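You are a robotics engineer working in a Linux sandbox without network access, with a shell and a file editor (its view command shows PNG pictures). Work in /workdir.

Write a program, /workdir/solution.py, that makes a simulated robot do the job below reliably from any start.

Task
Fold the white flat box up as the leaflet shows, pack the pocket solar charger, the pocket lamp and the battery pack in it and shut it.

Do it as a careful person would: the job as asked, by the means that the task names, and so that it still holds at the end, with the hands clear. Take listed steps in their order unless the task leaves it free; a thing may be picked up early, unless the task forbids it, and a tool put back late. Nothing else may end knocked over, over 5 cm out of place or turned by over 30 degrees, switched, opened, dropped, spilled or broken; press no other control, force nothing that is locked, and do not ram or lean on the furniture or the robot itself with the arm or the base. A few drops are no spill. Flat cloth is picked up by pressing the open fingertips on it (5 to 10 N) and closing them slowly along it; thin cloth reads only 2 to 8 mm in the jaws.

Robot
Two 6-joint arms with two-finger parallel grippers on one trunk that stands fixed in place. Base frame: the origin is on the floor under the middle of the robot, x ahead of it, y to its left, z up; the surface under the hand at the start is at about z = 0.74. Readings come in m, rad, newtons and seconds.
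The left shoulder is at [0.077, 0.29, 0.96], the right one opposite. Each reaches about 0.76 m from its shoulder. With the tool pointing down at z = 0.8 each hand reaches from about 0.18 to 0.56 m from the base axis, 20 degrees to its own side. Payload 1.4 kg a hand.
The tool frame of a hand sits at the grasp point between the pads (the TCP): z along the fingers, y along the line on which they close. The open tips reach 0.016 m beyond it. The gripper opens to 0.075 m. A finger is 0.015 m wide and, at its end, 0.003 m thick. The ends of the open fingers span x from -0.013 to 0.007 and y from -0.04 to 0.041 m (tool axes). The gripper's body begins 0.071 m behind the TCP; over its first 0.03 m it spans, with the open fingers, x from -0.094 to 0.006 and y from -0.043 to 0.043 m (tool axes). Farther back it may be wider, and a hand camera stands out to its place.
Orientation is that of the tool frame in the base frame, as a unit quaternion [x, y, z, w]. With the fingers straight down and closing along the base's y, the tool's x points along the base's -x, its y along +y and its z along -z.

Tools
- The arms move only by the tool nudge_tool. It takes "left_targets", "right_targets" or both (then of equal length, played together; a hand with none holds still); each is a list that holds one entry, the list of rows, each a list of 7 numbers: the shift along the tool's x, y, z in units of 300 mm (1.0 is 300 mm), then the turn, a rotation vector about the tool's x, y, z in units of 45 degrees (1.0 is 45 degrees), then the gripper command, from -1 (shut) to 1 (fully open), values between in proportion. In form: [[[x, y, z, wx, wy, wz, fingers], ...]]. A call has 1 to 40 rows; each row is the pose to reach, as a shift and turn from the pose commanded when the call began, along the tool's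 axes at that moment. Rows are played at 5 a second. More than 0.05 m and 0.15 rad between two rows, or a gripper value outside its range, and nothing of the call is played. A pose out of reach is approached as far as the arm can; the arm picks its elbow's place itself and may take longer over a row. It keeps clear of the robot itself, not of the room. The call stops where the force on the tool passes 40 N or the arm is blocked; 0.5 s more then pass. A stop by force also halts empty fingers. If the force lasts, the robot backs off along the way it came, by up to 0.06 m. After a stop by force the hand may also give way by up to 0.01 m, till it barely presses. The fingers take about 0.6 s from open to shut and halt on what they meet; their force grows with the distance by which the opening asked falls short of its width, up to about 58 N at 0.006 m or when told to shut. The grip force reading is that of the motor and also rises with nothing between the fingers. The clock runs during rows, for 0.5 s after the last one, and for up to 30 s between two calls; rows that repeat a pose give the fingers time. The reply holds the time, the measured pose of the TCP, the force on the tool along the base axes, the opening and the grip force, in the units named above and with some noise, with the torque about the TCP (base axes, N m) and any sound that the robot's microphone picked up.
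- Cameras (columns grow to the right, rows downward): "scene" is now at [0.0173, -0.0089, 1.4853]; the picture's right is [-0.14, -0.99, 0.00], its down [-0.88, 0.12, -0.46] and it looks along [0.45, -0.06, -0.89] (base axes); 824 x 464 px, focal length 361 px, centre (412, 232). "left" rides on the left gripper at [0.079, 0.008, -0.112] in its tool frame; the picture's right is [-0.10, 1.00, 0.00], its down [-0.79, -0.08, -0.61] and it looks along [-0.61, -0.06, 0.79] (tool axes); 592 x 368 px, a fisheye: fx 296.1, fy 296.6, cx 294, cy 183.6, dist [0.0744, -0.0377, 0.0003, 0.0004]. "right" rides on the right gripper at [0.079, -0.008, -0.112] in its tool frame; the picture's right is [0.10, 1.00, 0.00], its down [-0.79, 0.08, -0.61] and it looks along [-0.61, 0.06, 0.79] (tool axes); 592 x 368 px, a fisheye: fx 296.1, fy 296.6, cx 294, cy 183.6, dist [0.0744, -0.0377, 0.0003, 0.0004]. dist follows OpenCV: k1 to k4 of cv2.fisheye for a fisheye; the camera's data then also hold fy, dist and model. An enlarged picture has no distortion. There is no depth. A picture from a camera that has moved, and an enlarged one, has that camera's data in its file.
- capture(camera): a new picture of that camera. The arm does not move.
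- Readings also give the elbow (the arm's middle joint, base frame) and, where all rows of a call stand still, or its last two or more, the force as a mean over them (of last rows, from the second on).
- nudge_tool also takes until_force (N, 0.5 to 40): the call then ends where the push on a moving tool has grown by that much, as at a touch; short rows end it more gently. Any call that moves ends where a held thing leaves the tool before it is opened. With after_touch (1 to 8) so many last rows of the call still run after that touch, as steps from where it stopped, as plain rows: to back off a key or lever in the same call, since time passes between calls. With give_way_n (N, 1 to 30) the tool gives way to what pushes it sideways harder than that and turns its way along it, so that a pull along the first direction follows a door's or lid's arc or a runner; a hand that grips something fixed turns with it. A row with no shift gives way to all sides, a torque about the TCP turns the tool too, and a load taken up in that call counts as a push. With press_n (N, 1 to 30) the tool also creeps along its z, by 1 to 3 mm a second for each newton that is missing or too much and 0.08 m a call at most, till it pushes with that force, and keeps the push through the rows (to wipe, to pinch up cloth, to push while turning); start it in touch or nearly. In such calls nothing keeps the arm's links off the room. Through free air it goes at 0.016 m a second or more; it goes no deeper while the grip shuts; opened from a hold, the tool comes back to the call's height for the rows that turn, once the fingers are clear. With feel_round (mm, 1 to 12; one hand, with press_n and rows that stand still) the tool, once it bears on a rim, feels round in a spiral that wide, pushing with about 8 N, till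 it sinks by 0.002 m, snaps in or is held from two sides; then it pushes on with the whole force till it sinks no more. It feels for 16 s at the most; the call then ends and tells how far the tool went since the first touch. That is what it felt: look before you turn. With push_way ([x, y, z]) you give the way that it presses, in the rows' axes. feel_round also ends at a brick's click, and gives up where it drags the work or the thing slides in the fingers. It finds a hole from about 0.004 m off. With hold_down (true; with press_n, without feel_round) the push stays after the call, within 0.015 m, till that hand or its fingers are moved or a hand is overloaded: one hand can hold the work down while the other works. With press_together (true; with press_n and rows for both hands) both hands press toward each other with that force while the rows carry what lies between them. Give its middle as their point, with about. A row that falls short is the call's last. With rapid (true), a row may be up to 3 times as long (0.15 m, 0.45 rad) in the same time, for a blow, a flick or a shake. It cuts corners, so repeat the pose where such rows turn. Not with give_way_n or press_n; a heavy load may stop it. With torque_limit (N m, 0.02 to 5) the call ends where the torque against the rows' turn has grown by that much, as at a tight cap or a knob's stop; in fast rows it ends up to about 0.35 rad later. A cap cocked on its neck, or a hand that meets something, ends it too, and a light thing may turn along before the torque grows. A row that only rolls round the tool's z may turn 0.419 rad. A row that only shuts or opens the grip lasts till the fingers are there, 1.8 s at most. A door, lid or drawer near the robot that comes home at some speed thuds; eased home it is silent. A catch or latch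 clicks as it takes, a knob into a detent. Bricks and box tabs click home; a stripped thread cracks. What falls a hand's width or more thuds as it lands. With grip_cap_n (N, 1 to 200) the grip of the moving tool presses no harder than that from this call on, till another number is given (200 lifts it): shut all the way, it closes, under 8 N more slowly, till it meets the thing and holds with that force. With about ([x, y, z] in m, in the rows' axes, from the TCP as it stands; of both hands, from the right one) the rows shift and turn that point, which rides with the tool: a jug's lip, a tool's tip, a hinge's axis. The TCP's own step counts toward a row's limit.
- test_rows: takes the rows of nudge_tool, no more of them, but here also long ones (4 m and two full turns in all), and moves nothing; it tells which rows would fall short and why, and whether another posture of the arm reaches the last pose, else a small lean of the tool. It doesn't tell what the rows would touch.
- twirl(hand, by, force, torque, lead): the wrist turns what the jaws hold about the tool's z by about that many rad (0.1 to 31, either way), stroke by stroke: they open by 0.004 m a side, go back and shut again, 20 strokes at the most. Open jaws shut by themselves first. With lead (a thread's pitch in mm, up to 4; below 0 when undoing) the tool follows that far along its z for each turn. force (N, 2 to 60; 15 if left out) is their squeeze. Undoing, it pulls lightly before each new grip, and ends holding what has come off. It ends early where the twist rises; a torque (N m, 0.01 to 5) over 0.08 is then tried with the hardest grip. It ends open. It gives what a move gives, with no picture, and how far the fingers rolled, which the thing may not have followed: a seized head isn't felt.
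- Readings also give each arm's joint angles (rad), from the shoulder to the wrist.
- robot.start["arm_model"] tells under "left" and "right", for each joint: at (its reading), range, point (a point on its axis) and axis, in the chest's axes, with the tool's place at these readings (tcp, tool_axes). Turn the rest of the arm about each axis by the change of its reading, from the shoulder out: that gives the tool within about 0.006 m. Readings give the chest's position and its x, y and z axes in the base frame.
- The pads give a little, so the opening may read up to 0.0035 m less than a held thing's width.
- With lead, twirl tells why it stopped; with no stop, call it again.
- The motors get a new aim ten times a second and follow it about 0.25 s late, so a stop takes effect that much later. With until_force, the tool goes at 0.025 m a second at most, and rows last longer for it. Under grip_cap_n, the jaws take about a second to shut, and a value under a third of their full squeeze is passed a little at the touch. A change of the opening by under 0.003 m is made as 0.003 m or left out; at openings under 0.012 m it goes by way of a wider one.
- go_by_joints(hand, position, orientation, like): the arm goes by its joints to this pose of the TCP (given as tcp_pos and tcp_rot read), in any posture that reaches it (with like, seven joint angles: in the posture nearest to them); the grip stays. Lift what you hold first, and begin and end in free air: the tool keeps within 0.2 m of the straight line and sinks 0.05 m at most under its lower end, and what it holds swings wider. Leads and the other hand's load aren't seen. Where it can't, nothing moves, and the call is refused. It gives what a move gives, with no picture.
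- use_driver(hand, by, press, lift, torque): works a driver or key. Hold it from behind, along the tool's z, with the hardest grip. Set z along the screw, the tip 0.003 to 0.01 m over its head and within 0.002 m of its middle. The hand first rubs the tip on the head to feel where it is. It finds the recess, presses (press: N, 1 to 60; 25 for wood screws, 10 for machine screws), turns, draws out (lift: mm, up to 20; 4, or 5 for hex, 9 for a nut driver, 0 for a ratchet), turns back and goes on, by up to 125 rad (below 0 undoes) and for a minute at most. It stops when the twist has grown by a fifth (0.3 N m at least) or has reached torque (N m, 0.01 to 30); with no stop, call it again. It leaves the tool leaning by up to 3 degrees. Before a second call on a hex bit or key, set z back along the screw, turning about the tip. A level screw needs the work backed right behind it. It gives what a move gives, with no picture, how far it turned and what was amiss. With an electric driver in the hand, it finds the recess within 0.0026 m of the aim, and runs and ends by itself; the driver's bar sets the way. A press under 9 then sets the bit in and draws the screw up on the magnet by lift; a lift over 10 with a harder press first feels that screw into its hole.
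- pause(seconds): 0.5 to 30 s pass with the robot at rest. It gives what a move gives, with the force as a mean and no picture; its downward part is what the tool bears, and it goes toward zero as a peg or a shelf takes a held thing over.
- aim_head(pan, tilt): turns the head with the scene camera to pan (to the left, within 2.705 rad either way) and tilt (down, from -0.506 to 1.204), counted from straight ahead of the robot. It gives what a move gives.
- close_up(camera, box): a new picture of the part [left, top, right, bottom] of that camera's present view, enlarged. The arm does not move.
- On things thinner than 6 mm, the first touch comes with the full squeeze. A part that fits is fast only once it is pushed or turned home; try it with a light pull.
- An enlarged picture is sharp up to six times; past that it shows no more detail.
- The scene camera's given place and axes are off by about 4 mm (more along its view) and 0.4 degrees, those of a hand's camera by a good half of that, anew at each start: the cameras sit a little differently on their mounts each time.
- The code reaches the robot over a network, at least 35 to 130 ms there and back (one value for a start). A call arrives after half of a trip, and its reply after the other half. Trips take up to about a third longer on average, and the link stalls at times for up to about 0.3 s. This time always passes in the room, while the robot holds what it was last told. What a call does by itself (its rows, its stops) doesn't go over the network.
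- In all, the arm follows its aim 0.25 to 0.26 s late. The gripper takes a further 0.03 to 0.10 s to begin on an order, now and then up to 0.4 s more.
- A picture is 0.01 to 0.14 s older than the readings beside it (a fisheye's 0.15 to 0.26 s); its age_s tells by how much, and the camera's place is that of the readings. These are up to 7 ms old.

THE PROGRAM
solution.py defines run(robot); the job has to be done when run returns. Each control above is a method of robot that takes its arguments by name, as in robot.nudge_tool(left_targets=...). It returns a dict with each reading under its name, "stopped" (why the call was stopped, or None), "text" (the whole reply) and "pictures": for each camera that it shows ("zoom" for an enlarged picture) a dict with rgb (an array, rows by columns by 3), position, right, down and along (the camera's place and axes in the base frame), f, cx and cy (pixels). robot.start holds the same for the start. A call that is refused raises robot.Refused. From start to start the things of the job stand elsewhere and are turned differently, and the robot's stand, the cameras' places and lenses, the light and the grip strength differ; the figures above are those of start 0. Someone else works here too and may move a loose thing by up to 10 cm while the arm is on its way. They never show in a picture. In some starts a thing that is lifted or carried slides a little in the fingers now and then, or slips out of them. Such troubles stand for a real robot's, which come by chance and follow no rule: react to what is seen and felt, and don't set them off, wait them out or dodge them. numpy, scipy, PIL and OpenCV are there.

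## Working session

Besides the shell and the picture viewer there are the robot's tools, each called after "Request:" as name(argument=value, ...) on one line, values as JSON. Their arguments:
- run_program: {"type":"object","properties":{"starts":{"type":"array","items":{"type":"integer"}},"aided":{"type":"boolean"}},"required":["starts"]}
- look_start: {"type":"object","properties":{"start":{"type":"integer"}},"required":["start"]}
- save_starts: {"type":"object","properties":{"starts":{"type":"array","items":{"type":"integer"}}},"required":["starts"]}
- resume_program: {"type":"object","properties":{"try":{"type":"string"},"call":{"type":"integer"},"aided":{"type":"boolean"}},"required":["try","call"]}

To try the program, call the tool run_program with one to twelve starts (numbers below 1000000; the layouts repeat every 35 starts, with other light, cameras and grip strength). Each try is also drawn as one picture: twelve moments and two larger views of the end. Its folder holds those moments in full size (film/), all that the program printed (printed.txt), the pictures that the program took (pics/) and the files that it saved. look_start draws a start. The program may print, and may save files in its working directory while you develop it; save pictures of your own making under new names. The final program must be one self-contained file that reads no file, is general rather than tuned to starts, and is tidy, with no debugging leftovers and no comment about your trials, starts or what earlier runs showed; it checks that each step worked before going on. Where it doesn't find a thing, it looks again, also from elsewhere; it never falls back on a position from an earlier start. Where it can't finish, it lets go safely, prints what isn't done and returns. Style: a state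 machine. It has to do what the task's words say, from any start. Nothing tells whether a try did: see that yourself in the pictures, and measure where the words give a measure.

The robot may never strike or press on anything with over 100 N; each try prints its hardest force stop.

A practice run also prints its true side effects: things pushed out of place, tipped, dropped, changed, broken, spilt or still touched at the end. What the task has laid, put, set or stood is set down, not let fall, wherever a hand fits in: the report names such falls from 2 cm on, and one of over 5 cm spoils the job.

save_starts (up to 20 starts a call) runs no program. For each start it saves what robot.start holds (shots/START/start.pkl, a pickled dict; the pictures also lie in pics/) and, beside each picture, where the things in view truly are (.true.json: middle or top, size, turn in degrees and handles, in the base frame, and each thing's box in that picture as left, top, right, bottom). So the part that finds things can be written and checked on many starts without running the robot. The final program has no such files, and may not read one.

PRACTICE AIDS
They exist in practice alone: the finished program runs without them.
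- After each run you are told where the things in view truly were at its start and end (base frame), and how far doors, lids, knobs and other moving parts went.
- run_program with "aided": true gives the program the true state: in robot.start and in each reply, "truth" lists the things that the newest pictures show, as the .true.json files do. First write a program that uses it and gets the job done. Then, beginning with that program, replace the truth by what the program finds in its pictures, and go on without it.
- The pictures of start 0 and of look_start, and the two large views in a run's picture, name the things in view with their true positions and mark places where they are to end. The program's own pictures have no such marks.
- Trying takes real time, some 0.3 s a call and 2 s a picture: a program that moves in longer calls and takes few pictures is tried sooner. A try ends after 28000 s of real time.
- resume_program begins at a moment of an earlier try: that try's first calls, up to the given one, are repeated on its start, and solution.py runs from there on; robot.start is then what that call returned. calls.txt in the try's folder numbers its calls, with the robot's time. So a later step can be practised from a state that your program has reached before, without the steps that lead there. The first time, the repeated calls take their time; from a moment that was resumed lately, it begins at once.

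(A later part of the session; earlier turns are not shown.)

Request:
run_program(starts=[172,161], aided=true)

```text
start 172: the program ran to its end; ended at 535 s after 309 calls; force stops 2, the hardest at 40 N; side effects: none; picture: runs/152_start172/film.png
truly, at the start (base frame, m): white flat box middle [0.397, -0.235, 0.741], turned 171.0 degrees; pocket solar charger middle [0.321, 0.009, 0.748], turned 29.0 degrees; white flat box inside top [0.397, -0.237, 0.743], turned 171.0 degrees; pocket lamp middle [0.411, -0.02, 0.749], turned 153.0 degrees; battery pack middle [0.548, 0.043, 0.749], turned -35.0 degrees; white flat box right side middle [0.279, -0.217, 0.741], turned to 0.0 degrees (shut 90.0, open 0.0); white flat box right back ear middle [0.267, -0.295, 0.741], turned to 0.0 degrees (shut 90.0, open 0.0); white flat box back wall middle [0.385, -0.314, 0.741], turned to -0.0 degrees (shut 90.0, open 0.0); white flat box right front ear middle [0.292, -0.136, 0.741], turned to -0.0 degrees (shut 90.0, open 0.0); white flat box right lid wing middle [0.266, -0.373, 0.741], turned to 0.0 degrees (shut 90.0, open 0.0); white flat box front wall middle [0.409, -0.157, 0.741], turned to -0.0 degrees (shut 90.0, open 0.0); white flat box inner wall middle [0.417, -0.106, 0.741], turned to -0.0 degrees (shut 90.0, open 0.0); white flat box lid middle [0.374, -0.387, 0.741], turned to -0.0 degrees (shut 90.0, open 0.0); white flat box wall top middle [0.413, -0.131, 0.741], turned to -0.0 degrees (shut 90.0, open 0.0); white flat box left side middle [0.515, -0.253, 0.741], turned to 0.0 degrees (shut 90.0, open 0.0); white flat box left back ear middle [0.503, -0.331, 0.741], turned to 0.0 degrees (shut 90.0, open 0.0)
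truly, at the end (base frame, m): white flat box middle [0.47, -0.191, 0.741], turned 69.0 degrees; pocket solar charger middle [0.459, -0.591, 0.748], turned -150.0 degrees; white flat box inside top [0.468, -0.19, 0.743], turned 69.0 degrees; pocket lamp middle [0.315, 0.106, 0.749], turned -91.0 degrees; battery pack middle [0.474, -0.429, 0.749], turned -149.0 degrees; white flat box left back ear middle [0.359, -0.26, 0.763], turned to -10.3 degrees (shut 90.0, open 0.0); white flat box left lid wing middle [0.285, -0.235, 0.742], turned to 0.3 degrees (shut 90.0, open 0.0); white flat box left side middle [0.433, -0.285, 0.764], turned to 79.5 degrees (shut 90.0, open 0.0); white flat box left front ear middle [0.507, -0.319, 0.763], turned to -10.3 degrees (shut 90.0, open 0.0); white flat box back wall middle [0.396, -0.162, 0.742], turned to 0.0 degrees (shut 90.0, open 0.0); white flat box lid middle [0.327, -0.135, 0.742], turned to -0.0 degrees (shut 90.0, open 0.0); white flat box lid flap middle [0.262, -0.11, 0.742], turned to -0.0 degrees (shut 90.0, open 0.0); box leaflet middle [0.646, -0.571, 0.873], turned -93.0 degrees; red plug middle [0.327, -0.832, 0.746], turned 0.0 degrees; white flat box front wall middle [0.544, -0.22, 0.742], turned to 0.0 degrees (shut 90.0, open 0.0); yellow plug middle [0.387, -0.827, 0.746], turned 0.0 degrees
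truly, parts that move: white flat box right side turns from 90 (shut) to 0 (open) degrees: 0 at the start, 0 to 150.9 on the way, 87.3 at the end; white flat box right back ear turns from 90 (shut) to 0 (open) degrees: 0 at the start, -44.2 to 0.7 on the way, -19.7 at the end; white flat box back wall turns from 90 (shut) to 0 (open) degrees: -0 at the start, -1 to 0.1 on the way, 0 at the end; white flat box right front ear turns from 90 (shut) to 0 (open) degrees: -0 at the start, -44.3 to 0.2 on the way, -19.7 at the end; white flat box right lid wing turns from 90 (shut) to 0 (open) degrees: 0 at the start, 0 to 0.4 on the way, 0.3 at the end; white flat box front wall turns from 90 (shut) to 0 (open) degrees: -0 at the start, -0 to 0.2 on the way, 0 at the end; white flat box inner wall turns from 90 (shut) to 0 (open) degrees: -0 at the start, -0 to -0 on the way, 0 at the end; white flat box lid turns from 90 (shut) to 0 (open) degrees: -0 at the start, -0.1 to 1 on the way, -0 at the end
Sr15:s(460,-600) Sl0:l(320,100) Hr(482,-162,160) ls/r13 [ls83] Sr42:b(480,-440) rs/l11 [rs1] rs/l14 #200 While in 'fold': the left jaws read 35.8 mm.
[rs-2] rs/l7 #226 While in 'fold': stopped in row 14 (left hand): the arm was blocked (hand on something outside); the commanded pose is now the measured one.
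[rs69] rs/l17 #264 While in 'inspect': the box is not to be seen.
#279 While in 'inspect': the box is not to be seen.
#294 While in 'inspect': the box is not to be seen.
#309 While in 'inspect': the box is not to be seen.
Not done: fold up the right side; turn in the right ears; turn in the left ears; roll the front wall over and lock it; bend up the right wing; bend up the left wing; bend up the flap; pack the solar charger; pack the lamp; pack the battery pack; shut the lid.
t532

start 161: the program ran to its end; ended at 936 s after 439 calls; force stops 0; side effects: none; picture: runs/152_start161/film.png
truly, at the start (base frame, m): white flat box middle [0.497, -0.145, 0.741], turned -110.0 degrees; pocket solar charger middle [0.247, 0.071, 0.748], turned -17.0 degrees; white flat box inside top [0.498, -0.145, 0.743], turned -110.0 degrees; pocket lamp middle [0.399, 0.063, 0.749], turned 104.0 degrees; battery pack middle [0.492, 0.086, 0.749], turned 54.0 degrees; white flat box inner wall middle [0.374, -0.1, 0.741], turned to 0.0 degrees (shut 90.0, open 0.0); white flat box wall top middle [0.398, -0.109, 0.741], turned to -0.0 degrees (shut 90.0, open 0.0); white flat box front wall middle [0.422, -0.118, 0.741], turned to -0.0 degrees (shut 90.0, open 0.0); white flat box right front ear middle [0.379, -0.229, 0.741], turned to -0.0 degrees (shut 90.0, open 0.0); white flat box right side middle [0.456, -0.257, 0.741], turned to 0.0 degrees (shut 90.0, open 0.0); white flat box left front ear middle [0.461, -0.005, 0.741], turned to -0.0 degrees (shut 90.0, open 0.0); white flat box left side middle [0.537, -0.033, 0.741], turned to 0.0 degrees (shut 90.0, open 0.0); white flat box back wall middle [0.571, -0.172, 0.741], turned to 0.0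 degrees (shut 90.0, open 0.0); white flat box right back ear middle [0.53, -0.284, 0.741], turned to 0.0 degrees (shut 90.0, open 0.0); white flat box left back ear middle [0.611, -0.06, 0.741], turned to 0.0 degrees (shut 90.0, open 0.0); white flat box lid middle [0.641, -0.198, 0.742], turned to 0.0 degrees (shut 90.0, open 0.0)
truly, at the end (base frame, m): white flat box middle [0.441, -0.056, 0.741], turned -31.0 degrees; white flat box inside top [0.442, -0.055, 0.743], turned -31.0 degrees; pocket lamp middle [0.439, -0.05, 0.752], turned 150.0 degrees; battery pack middle [0.393, -0.027, 0.752], turned 149.0 degrees; box leaflet middle [0.592, -0.572, 0.873], turned -89.0 degrees; red plug middle [0.277, -0.832, 0.746], turned 0.0 degrees; yellow plug middle [0.337, -0.827, 0.746], turned 0.0 degrees; white flat box wall top middle [0.413, -0.102, 0.787], turned to 80.5 degrees (shut 90.0, open 0.0); white flat box front wall middle [0.411, -0.105, 0.764], turned to 89.4 degrees (shut 90.0, open 0.0); white flat box right front ear middle [0.471, -0.137, 0.764], turned to 89.6 degrees (shut 90.0, open 0.0); white flat box inner wall middle [0.415, -0.099, 0.766], turned to 98.5 degrees (shut 90.0, open 0.0); white flat box lid flap middle [0.417, -0.096, 0.762], turned to 87.5 degrees (shut 90.0, open 0.0)
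truly, parts that move: white flat box inner wall turns from 90 (shut) to 0 (open) degrees: 0 at the start, -0.1 to 105.1 on the way, 98.5 at the end; white flat box wall top turns from 90 (shut) to 0 (open) degrees: -0 at the start, -0.1 to 98.6 on the way, 80.5 at the end; white flat box front wall turns from 90 (shut) to 0 (open) degrees: -0 at the start, -0.2 to 91.1 on the way, 89.4 at the end; white flat box right front ear turns from 90 (shut) to 0 (open) degrees: -0 at the start, -27 to 151.6 on the way, 89.6 at the end; white flat box right side turns from 90 (shut) to 0 (open) degrees: 0 at the start, 0 to 145.8 on the way, 89.9 at the end; white flat box left front ear turns from 90 (shut) to 0 (open) degrees: -0 at the start, -22.2 to 152 on the way, 89.6 at the end; white flat box left side turns from 90 (shut) to 0 (open) degrees: 0 at the start, 0 to 144.2 on the way, 89.5 at the end; white flat box back wall turns from 90 (shut) to 0 (open) degrees: 0 at the start, -4 to 90.6 on the way, 90.5 at the end
rs/r6 [rs83] Sr15:l(280,-420) #102 While in 'shift': the lamp seems to have been moved.
Hr(424,-98,-40) ls/l12 [ls82] re/r10 [rfe87 rbe90] Sl42:b(260,-300) Hr(505,-26,65) le/l10 [lfe87 lbe89] li/r7 [fw87 wt96/86 iw93] lw/l13 [lw56] f/l6 [fl80] Hl(468,-52,13) rw/r8 [rw54] sc/r20 l/r20 bp/r20 Hl(452,-52,55) l/l9 [bw90 lid100/93] The box is folded, packed and shut.
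t936
```

```bash
cut -c1-260 /tmp/sim.txt | sed -E 's/ (H[lr]|S[lr][0-9]+:.)\([^)]*\)/ \1/g'
```

```text
18 ok 771s cpu29 Hl rs5 Sr0:l Hr Sl30:b ls11 re15 Hr le11 li7 lw16 Sl42:b f20 Hl rw13 sc20 l20 bp20 Hl l10
32 ok 785s cpu36 Sr15:s Hr Sl0:l Hr ls12 Sr42:b rs8 Hr re11 Hr Hr le10 li8 lw14 f20 Hr rw10 sc20 l20 bp18 l8
13 ok 780s cpu30 Hl Sl0:b rs13 !roomr-8 !roomr-8 Hl Sl42:l Hl ls15 re10 Sr15:s Hr le10 li6 lw13 f18 Hl rw10 sc20 l15 bp16 Hl l12
22 ok 839s cpu29 Hr Sr0:l Sr15:b rs9 Hr Hr ls9 Hr re13 Hr Sr0:s Hr le6 Sr15:s Hr li3 lw11 f12 Hr rw13 sc20 l20
23 ok 679s cpu28 Sl46:l rs15 ls3 Hr le12 Hr re7 li6 f18 Hr rw20 lw11 sc17 l20 bp20 Hr l18
24 ok 723s cpu26 Sr42:b rs4 Sr0:s Sr0:l Hr ls11 re12 Hl le11 li8 lw16 f19 Hr rw11 sc20 l20 bp13 l11
25 ok 682s cpu30 Hl rs19 ls10 Hr le10 Hr re4 li6 f15 Hr rw20 lw13 sc17 l20 bp20 Hr l14
26 ok 728s cpu26 rs2 Sr15:s Hl ls10 re11 Sl30:b Hr le13 li8 f18 Sr42:l lw17 Hl rw8 sc20 l10 bp20 l14
27 ok 739s cpu31 Hl rs10 Sr15:s Hl ls10 re5 Sl0:l Hl le13 li8 lw13 Sl30:b f7 Hl rw11 sc20 l20 bp20 l9
28 ok 770s cpu31 Sr42:b rs15 Sr0:s Hl Sl0:l ls7 Hl re11 Hr le10 li8 lw16 f20 Hl rw12 sc20 l20 bp20 Hl l14
29 ok 801s cpu31 Hr rs12 Sl30:b Sr15:l Hr ls11 re17 Sl42:b Sr0:s Hr le15 li8 lw19 f18 Hr Sr0:b rw4 sc20 l20 bp20 l10
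30 ok 710s cpu21 Sl42:b ls10 Hl rs11 Hr le13 Sl42:l Hl re14 li8 rw12 Hl lw17 f13 sc11 l20 bp20 l6
31 ok 723s cpu31 Hr rs10 ls11 Hr re14 Hr le8 Sr15:s Hr li8 lw18 Sl30:b f12 Hr rw11 sc20 l20 bp15 l13
34 ok 691s cpu21 Hl rs11 ls9 Hl re16 Hr le5 li8 lw14 Sl30:b f20 Hr rw7 sc20 l20 bp20 l14
0 ok 739s cpu27 Sr42:b rs16 Hr Sr15:l Hl ls10 re11 Sr0:s Hr le11 li7 rw20 Hr lw11 f20 sc20 l20 bp20 l20
1 ok 792s cpu29 Sl42:b Sr15:s Hl rs10 ls18 Hl re10 Sl15:l Hl le11 li6 f20 Sl0:l lw13 Hr rw10 sc14 l20 bp13 Hr l12 !roomr-5
2 ok 747s cpu38 Sl15:s Hl rs20 ls8 Hr le16 Hr re15 li6 Hl rw15 f11 Sl30:b Hl lw12 sc20 l20 bp20 Hr l17
3 ok 792s cpu39 Sl46:b Hr rs14 Sr0:l Hr Hr ls11 re11 Sr15:s Hr le16 li7 rw11 Sl42:b Hr lw11 f20 sc20 l20 bp20 l20
4 ok 774s cpu28 Sr53:b Hr ls11 Hr rs6 Hr re5 Sr0:s Sr30:l Hr le12 li8 lw11 f17 Hr rw9 sc20 l20 bp14 l12
5 ok 746s cpu34 Hl rs9 Sl0:l Hl ls13 Hl re14 Hl le13 Hr li8 lw15 f20 Hr rw15 sc20 l20 bp20 Hr l11
6 ok 742s cpu31 Hr ls10 Sr15:s Hl rs20 le14 Hr re7 li6 lw8 Sl30:b Hl rw4 f6 sc19 l20 bp12 Hl l14
7 ok 700s cpu31 Hr rs11 ls17 Hr re16 Hr le10 Hr li8 lw14 Sl42:l f20 Hr rw11 sc20 l18 bp14 l11
8 ok 704s cpu30 Hr rs18 ls16 Hr re10 Hr le17 Hr li8 lw18 Sl0:s f20 Hr rw10 sc20 l20 bp20 l14
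9 ok 730s cpu31 Sr42:l Sr53:b Sr0:s Hr rs10 ls13 Hr le11 Hr re11 li7 lw16 Hl rw10 f17 sc20 l20 bp15 l10
10 ok 801s cpu39 Sl42:b Hr ls9 Hl rs6 Hr re13 Sr0:s Hr le12 Sr15:l Hr li8 lw12 f20 Hr rw7 sc20 l20 bp12 l11
11 ok 749s cpu29 Sr46:b rs10 Sr15:l Sr0:s Hr ls12 re13 Hr le12 li8 lw14 f20 Hl rw11 sc20 l20 bp20 Hl l11
12 ok 681s cpu35 Hr rs11 ls10 Hr le15 Hr re11 li6 rw10 Hr lw12 f20 l13 bp20 Hr sc13 l15
14 ok 694s cpu34 Sl46:b Hr rs10 ls20 Hr re13 Hr le10 Hl li8 lw20 f16 Hr rw13 sc20 l16 bp20 l11
15 ok 751s cpu36 rs4 Sr30:l Sl30:b Hr ls10 re8 Hr le12 li6 lw17 f18 Sr15:s Hl rw11 sc20 l20 bp12 Hl l11
16 ok 792s cpu39 Sr15:s Hr ls7 Sl15:b rs17 Hr re15 Sl0:l Hr le11 Sl42:b Hr li8 lw15 f20 Hr rw10 sc20 l20 bp14 Hl l14
17 ok 784s cpu36 Hr rs6 Sr0:s Sr30:l Hl ls9 Hl re11 Sl42:b Hr le13 li8 lw17 f18 Hl rw10 sc20 l20 bp13 Hl l10
19 FAIL 715s cpu27 Hl rs10 ls12 Hl re18 Sl42:b Hr le16 li6 f14 Sl30:l lw19 Hr rw14 sc18 l20 bp20 Hr l14 TROUBLE in fold: the right hand cannot reach [ 294. -384.  290.]
20 ok 759s cpu33 Sl15:s Sr0:l Hl rs10 ls12 Hl re10 Sl30:b Hl le14 li8 lw15 f20 Hl rw10 sc20 l20 bp15 Hl l11
21 ok 712s cpu29 rs8 Sr15:l Hr ls8 re12 Sl42:b Hr le11 li8 lw12 f18 Hl rw11 sc20 l20 bp20 Hl l18
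```

```bash
cd /workdir; cat runs/152_start172/printed.txt | head -100; wc -l parts/*.py
```

```text
Sr15:s(460,-600) Sl0:l(320,100) Hr(482,-162,160) ls/r13 [ls83] Sr42:b(480,-440) rs/l11 [rs1] rs/l14 #200 While in 'fold': the left jaws read 35.8 mm.
[rs-2] rs/l7 #226 While in 'fold': stopped in row 14 (left hand): the arm was blocked (hand on something outside); the commanded pose is now the measured one.
[rs69] rs/l17 #264 While in 'inspect': the box is not to be seen.
#279 While in 'inspect': the box is not to be seen.
#294 While in 'inspect': the box is not to be seen.
#309 While in 'inspect': the box is not to be seen.
Not done: fold up the right side; turn in the right ears; turn in the left ears; roll the front wall over and lock it; bend up the right wing; bend up the left wing; bend up the flap; pack the solar charger; pack the lamp; pack the battery pack; shut the lid.
t532
   374 parts/10_base.py
    80 parts/15_box.py
   331 parts/20_skills.py
   121 parts/25_play.py
   202 parts/28_view.py
    74 parts/29_room.py
   311 parts/30_plan.py
   311 parts/40_see.py
   311 parts/50_job.py
  2115 total
```

```bash
cd /workdir; cat runs/152_start172/trace.txt | head -150 | cut -c1-220
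```

```text
  agree #4 0.92
  agree #4 0.78
  agree #4 0.81
  agree #40 0.93
  seen #41 [ 401.5 -241.5  -99.3]  
cal [(9, array([ 0.8,  0.7, -0.5, -1.5,  3.1,  2.7]), array([ 4. , -4.1, -2.3]), '0.81')]
  agree #70 0.93
  seen #71 [ 402.  -242.   -99.5]  
cal [(9, array([ 0.8,  0.7, -0.5, -1.5,  3.1,  2.7]), array([ 4. , -4.1, -2.3]), '0.81'), (9, array([-0.1, -0. ,  0.4, -0.6,  1.8, -0.2]), array([ 2.5,  0.1, -3.9]), '0.79')]
== Sr15:s(460,-600) #71 t109 [ 402.  -242.   -99.5] 
  0 #75 r(-226 -112 43) F(3 -1 0) w70.1  
  confirm solar charger [2.8 2.8 0. ]
  0 #77 r(-228 -109 46) F(-1 1 0) w70.1  
  1 #78 r(-229 -109 7) F(0 0 -2) w47.4  
  0 #84 r(342 115 11) F(0 0 -1) w47.4  
  1 #85 r(341 114 83) F(1 1 1) w55.0  
  agree #87 0.93
  seen #88 [ 402.  -242.   -99.5]  
== Sl0:l(320,100) #88 t145 [ 402.  -242.   -99.5] 
  0 #92 l(-224 -19 40) F(2 2 -0) w55.7  
  confirm lamp [ 2.2  2.5 -1. ]
  0 #94 l(-228 -16 40) F(1 0 1) w55.7  
  1 #95 l(-228 -14 7) F(-0 1 -2) w33.3  
  0 #100 l(-322 -146 7) F(-0 0 -2) w33.3  
  1 #101 l(-323 -146 78) F(-0 -1 1) w41.3  
  agree #103 0.93
  seen #104 [ 402.  -242.   -99.5]  
== Hr(482,-162,160) #104 t177 [ 402.  -242.   -99.5] 
  agree #109 0.92
  0 #109 r(73 127 13) F(-0 -1 0) w40.3  
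  1 #110 r(73 128 2) F(-1 1 -6) w40.0  
  2 #111 r(72 119 2) F(1 -2 -2) w40.3  
  3 #112 r(76 105 4) F(-0 -3 1) w40.3  box(-1 -11 -1|0)
  7 #113 r(74 106 -2) F(0 0 -6) w38.7  box(-1 -13 -1|0)
  0 #115 r(72 120 91) F(2 0 1) w41.6  
  agree #117 0.93
  seen #118 [ 481.  -163.5  159.8]  
== ls/r13 #118 t208 [ 481.  -163.5  159.8] 5
  agree #123 0.93
  0 #123 r(76 128 16) F(-0 0 0) w39.4  
   STOP 124 stopped in row 4 (right hand): the force on the tool passed its limit at 40 N (the reading
  1 #125 r(82 132 3) F(-1 -0 -5) w39.4  
  2 #126 r(82 127 2) F(-1 -4 -4) w39.7  
  3 #127 r(78 110 4) F(0 -0 0) w39.7  box(1 -8 -0|0)
  7 #128 r(80 108 -0) F(-2 -1 -10) w38.4  box(1 -11 -1|0)
  8 #130 r(78 109 20) F(-1 -1 -1) w38.4 ls 51 lbe -2 box(-4 1 -1|0)
  9 #131 r(77 118 10) F(0 1 1) w38.4 ls 22 box(-3 1 -1|0)
  10 #135 l(-31 -55 13) F(0 1 -0) w0.0 r(77 118 10) F(1 1 0) w38.4  box(-3 1 -1|0)
  11 #136 l(-27 -55 1) F(-1 3 -12) w0.0 r(77 118 10) F(0 1 2) w38.4  box(-3 1 -1|0)
  12 #137 l(-27 -55 1) F(-2 1 -12) w0.0 r(78 97 61) F(-0 0 -0) w42.2 lbe 1 box(-3 1 -1|0)
  13 #140 l(-27 -55 1) F(-1 2 -12) w0.0 r(1 161 9) F(0 0 0) w0.0  box(-3 1 -1|0)
  14 #142 l(-27 -55 1) F(-2 2 -13) w0.0 r(-1 73 19) F(1 -7 -9) w0.0 ls 145 lbe -26 lfe -26 box(-3 1 -1|0)
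  15 #143 l(-30 -87 95) F(-0 1 0) w0.0 r(-1 126 96) F(2 -0 1) w0.0 ls 84 lbe -10 lfe -10 box(-3 1 -1|0)
  agree #146 0.89
  seen #147 [ 483.5 -166.   159. ] ls83 
== Sr42:b(480,-440) #147 t263 [ 483.5 -166.   159. ] 
  0 #151 r(2 -214 47) F(0 0 -0) w60.2  
  confirm battery pack [3.  5.5 0.5]
  0 #153 r(1 -219 46) F(-2 -1 1) w60.2  
  1 #154 r(0 -220 8) F(1 -0 -2) w37.4  
  0 #159 r(-97 260 9) F(-1 -1 1) w37.4  
  1 #160 r(-100 259 85) F(0 -0 1) w44.5  
  agree #162 0.88
  seen #163 [ 484.5 -166.   159. ]  
== rs/l11 #163 t290 [ 484.5 -166.   159. ] 4
  agree #168 0.87
  0 #168 l(75 -128 17) F(1 -0 0) w40.0  
  1 #169 l(81 -129 3) F(-1 0 -4) w40.0  
  2 #170 l(83 -114 3) F(-1 2 -1) w40.0  
  7 #171 l(83 -114 -1) F(-2 -0 -8) w38.4  box(2 5 1|0)
   STOP 172 stopped in row 5 (left hand): the held thing left the tool; the commanded pose is now the 
  8 #174 l(77 -108 17) F(-1 1 -1) w34.6  box(2 1 -2|0)
  9 #175 l(76 -118 10) F(1 -1 1) w34.6  box(3 0 -2|0)
  10 #179 l(77 -118 9) F(0 0 -1) w34.6 r(-30 55 14) F(0 -1 -1) w0.0  box(3 0 -2|0)
  11 #180 l(77 -118 9) F(-0 -1 1) w34.6 r(-28 55 2) F(1 -1 -11) w0.0  box(3 0 -2|0)
  12 #181 l(78 -96 58) F(3 -1 -0) w41.6 r(-28 55 2) F(-0 -1 -11) w0.0  box(3 0 -2|0)
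  13 #184 l(-0 -161 10) F(-3 -1 -1) w0.0 r(-28 55 2) F(0 -1 -12) w0.0  box(3 0 -2|0)
  14 #186 l(23 -62 1) F(-1 4 -10) w0.0 r(-28 55 2) F(1 -1 -11) w0.0  box(3 0 -2|0)
  15 #187 l(0 -125 94) F(-1 0 0) w0.0 r(-31 84 100) F(1 0 -0) w0.0  box(3 0 -2|0)
  agree #190 0.90
  seen #191 [ 482.5 -167.   156.5] rs1 
== rs/l14 #191 t344 [ 482.5 -167.   156.5] 4
  agree #196 0.88
  0 #196 l(74 -128 17) F(1 1 0) w39.7  
   STOP 197 stopped in row 4 (left hand): the force on the tool passed its limit at 40 N (the readings
  1 #198 l(82 -130 3) F(-1 -1 -3) w39.7  
  2 #199 l(82 -107 3) F(-1 0 -2) w39.7  box(-3 9 0|0)
  7 #200 l(81 -106 1) F(-1 -1 -8) w35.8  box(-5 12 -1|0)
TROUBLE #200 the left jaws read 35.8 mm
== recover #200
  agree #204 0.90
  seen #205 [ 482.5 -181.   155.8] rs-2 
== rs/l7 #205 t368 [ 482.5 -181.   155.8] 4
  agree #210 0.88
  0 #210 l(75 -127 18) F(-0 1 0) w39.7  
  1 #211 l(79 -130 3) F(-3 -1 -4) w39.4  
  2 #212 l(83 -111 3) F(-1 1 -1) w39.7  box(-0 4 1|0)
  7 #213 l(84 -110 -1) F(-1 0 -6) w38.4  box(0 6 2|0)
  8 #215 l(76 -109 18) F(0 1 -1) w38.4 rs 51 rbe -2 box(-7 -1 1|0)
  9 #216 l(75 -119 9) F(2 -1 -1) w38.4 rs 22 box(-7 -4 1|0)
  10 #220 l(75 -120 9) F(1 -1 1) w38.4 r(-31 56 16) F(-1 1 1) w0.0  box(-7 -4 1|0)
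  11 #221 l(76 -120 9) F(2 0 3) w38.4 r(-28 56 2) F(-1 -3 -13) w0.0 ls 80 box(-7 -4 1|0)
  12 #222 l(76 -98 60) F(-0 1 -1) w42.2 r(-28 55 2) F(-1 -2 -13) w0.0 rbe 1 box(-6 -4 1|0)
  13 #225 l(1 -161 9) F(-0 0 0) w0.0 r(-28 55 2) F(-2 -3 -14) w0.0  box(-6 -4 1|0)
   STOP 226 stopped in row 14 (left hand): the arm was blocked (hand on something outside); the comman
  14 #226 l(-9 -76 28) F(-0 1 -1) w0.0 r(-35 52 8) F(1 1 0) w0.0 rs 130 box(-8 0 1|0)
TROUBLE #226 stopped in row 14 (left hand): the arm was blocked (hand on something outside); the commanded pose is now the measured one
== recover #226
  agree #232 0.80
  agree #234 0.86
  seen #235 [ 473.  -200.   157.8] rs69 box(0 -3 1|0)
== rs/l17 #235 t419 [ 473.  -200.   157.8] 4
  agree #240 0.92
  0 #240 r(-29 55 14) F(-1 -0 -0) w0.0 rs 72 box(0 -3 1|0)
  1 #241 r(-28 55 2) F(-0 -1 -12) w0.0  box(0 -3 1|0)
  2 #245 l(-1 -160 10) F(-1 0 0) w0.0 r(-28 55 2) F(-0 -3 -13) w0.0  box(0 -3 1|0)
  3 #247 l(6 -64 18) F(0 5 -10) w0.0 r(-28 55 2) F(-0 -3 -14) w0.0 rs 151 rbe -44 rfe -44 box(0 -3 1|0)
  4 #248 l(1 -123 92) F(-2 -0 0) w0.0 r(-30 84 100) F(1 0 0) w0.0 rs 87 rbe -20 rfe -20 box(-1 -3 1|0)
  agree #251 0.80
  agree #253 0.80
  agree #255 0.80
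  agree #258 0.84
  agree #261 0.83
  agree #264 0.82
TROUBLE #264 the box is not to be seen
== recover #264
  agree #265 0.82
  agree #267 0.82
  agree #270 0.81
  agree #273 0.84
  agree #276 0.83
  agree #279 0.82
TROUBLE #279 the box is not to be seen
== recover #279
  agree #280 0.82
  agree #282 0.82
  agree #285 0.81
  agree #288 0.84
  agree #291 0.83
  agree #294 0.82
TROUBLE #294 the box is not to be seen
== recover #294
  agree #295 0.82
  agree #297 0.81
  agree #300 0.82
  agree #303 0.84
  agree #306 0.82
  agree #309 0.82
TROUBLE #309 the box is not to be seen
== recover #309
```

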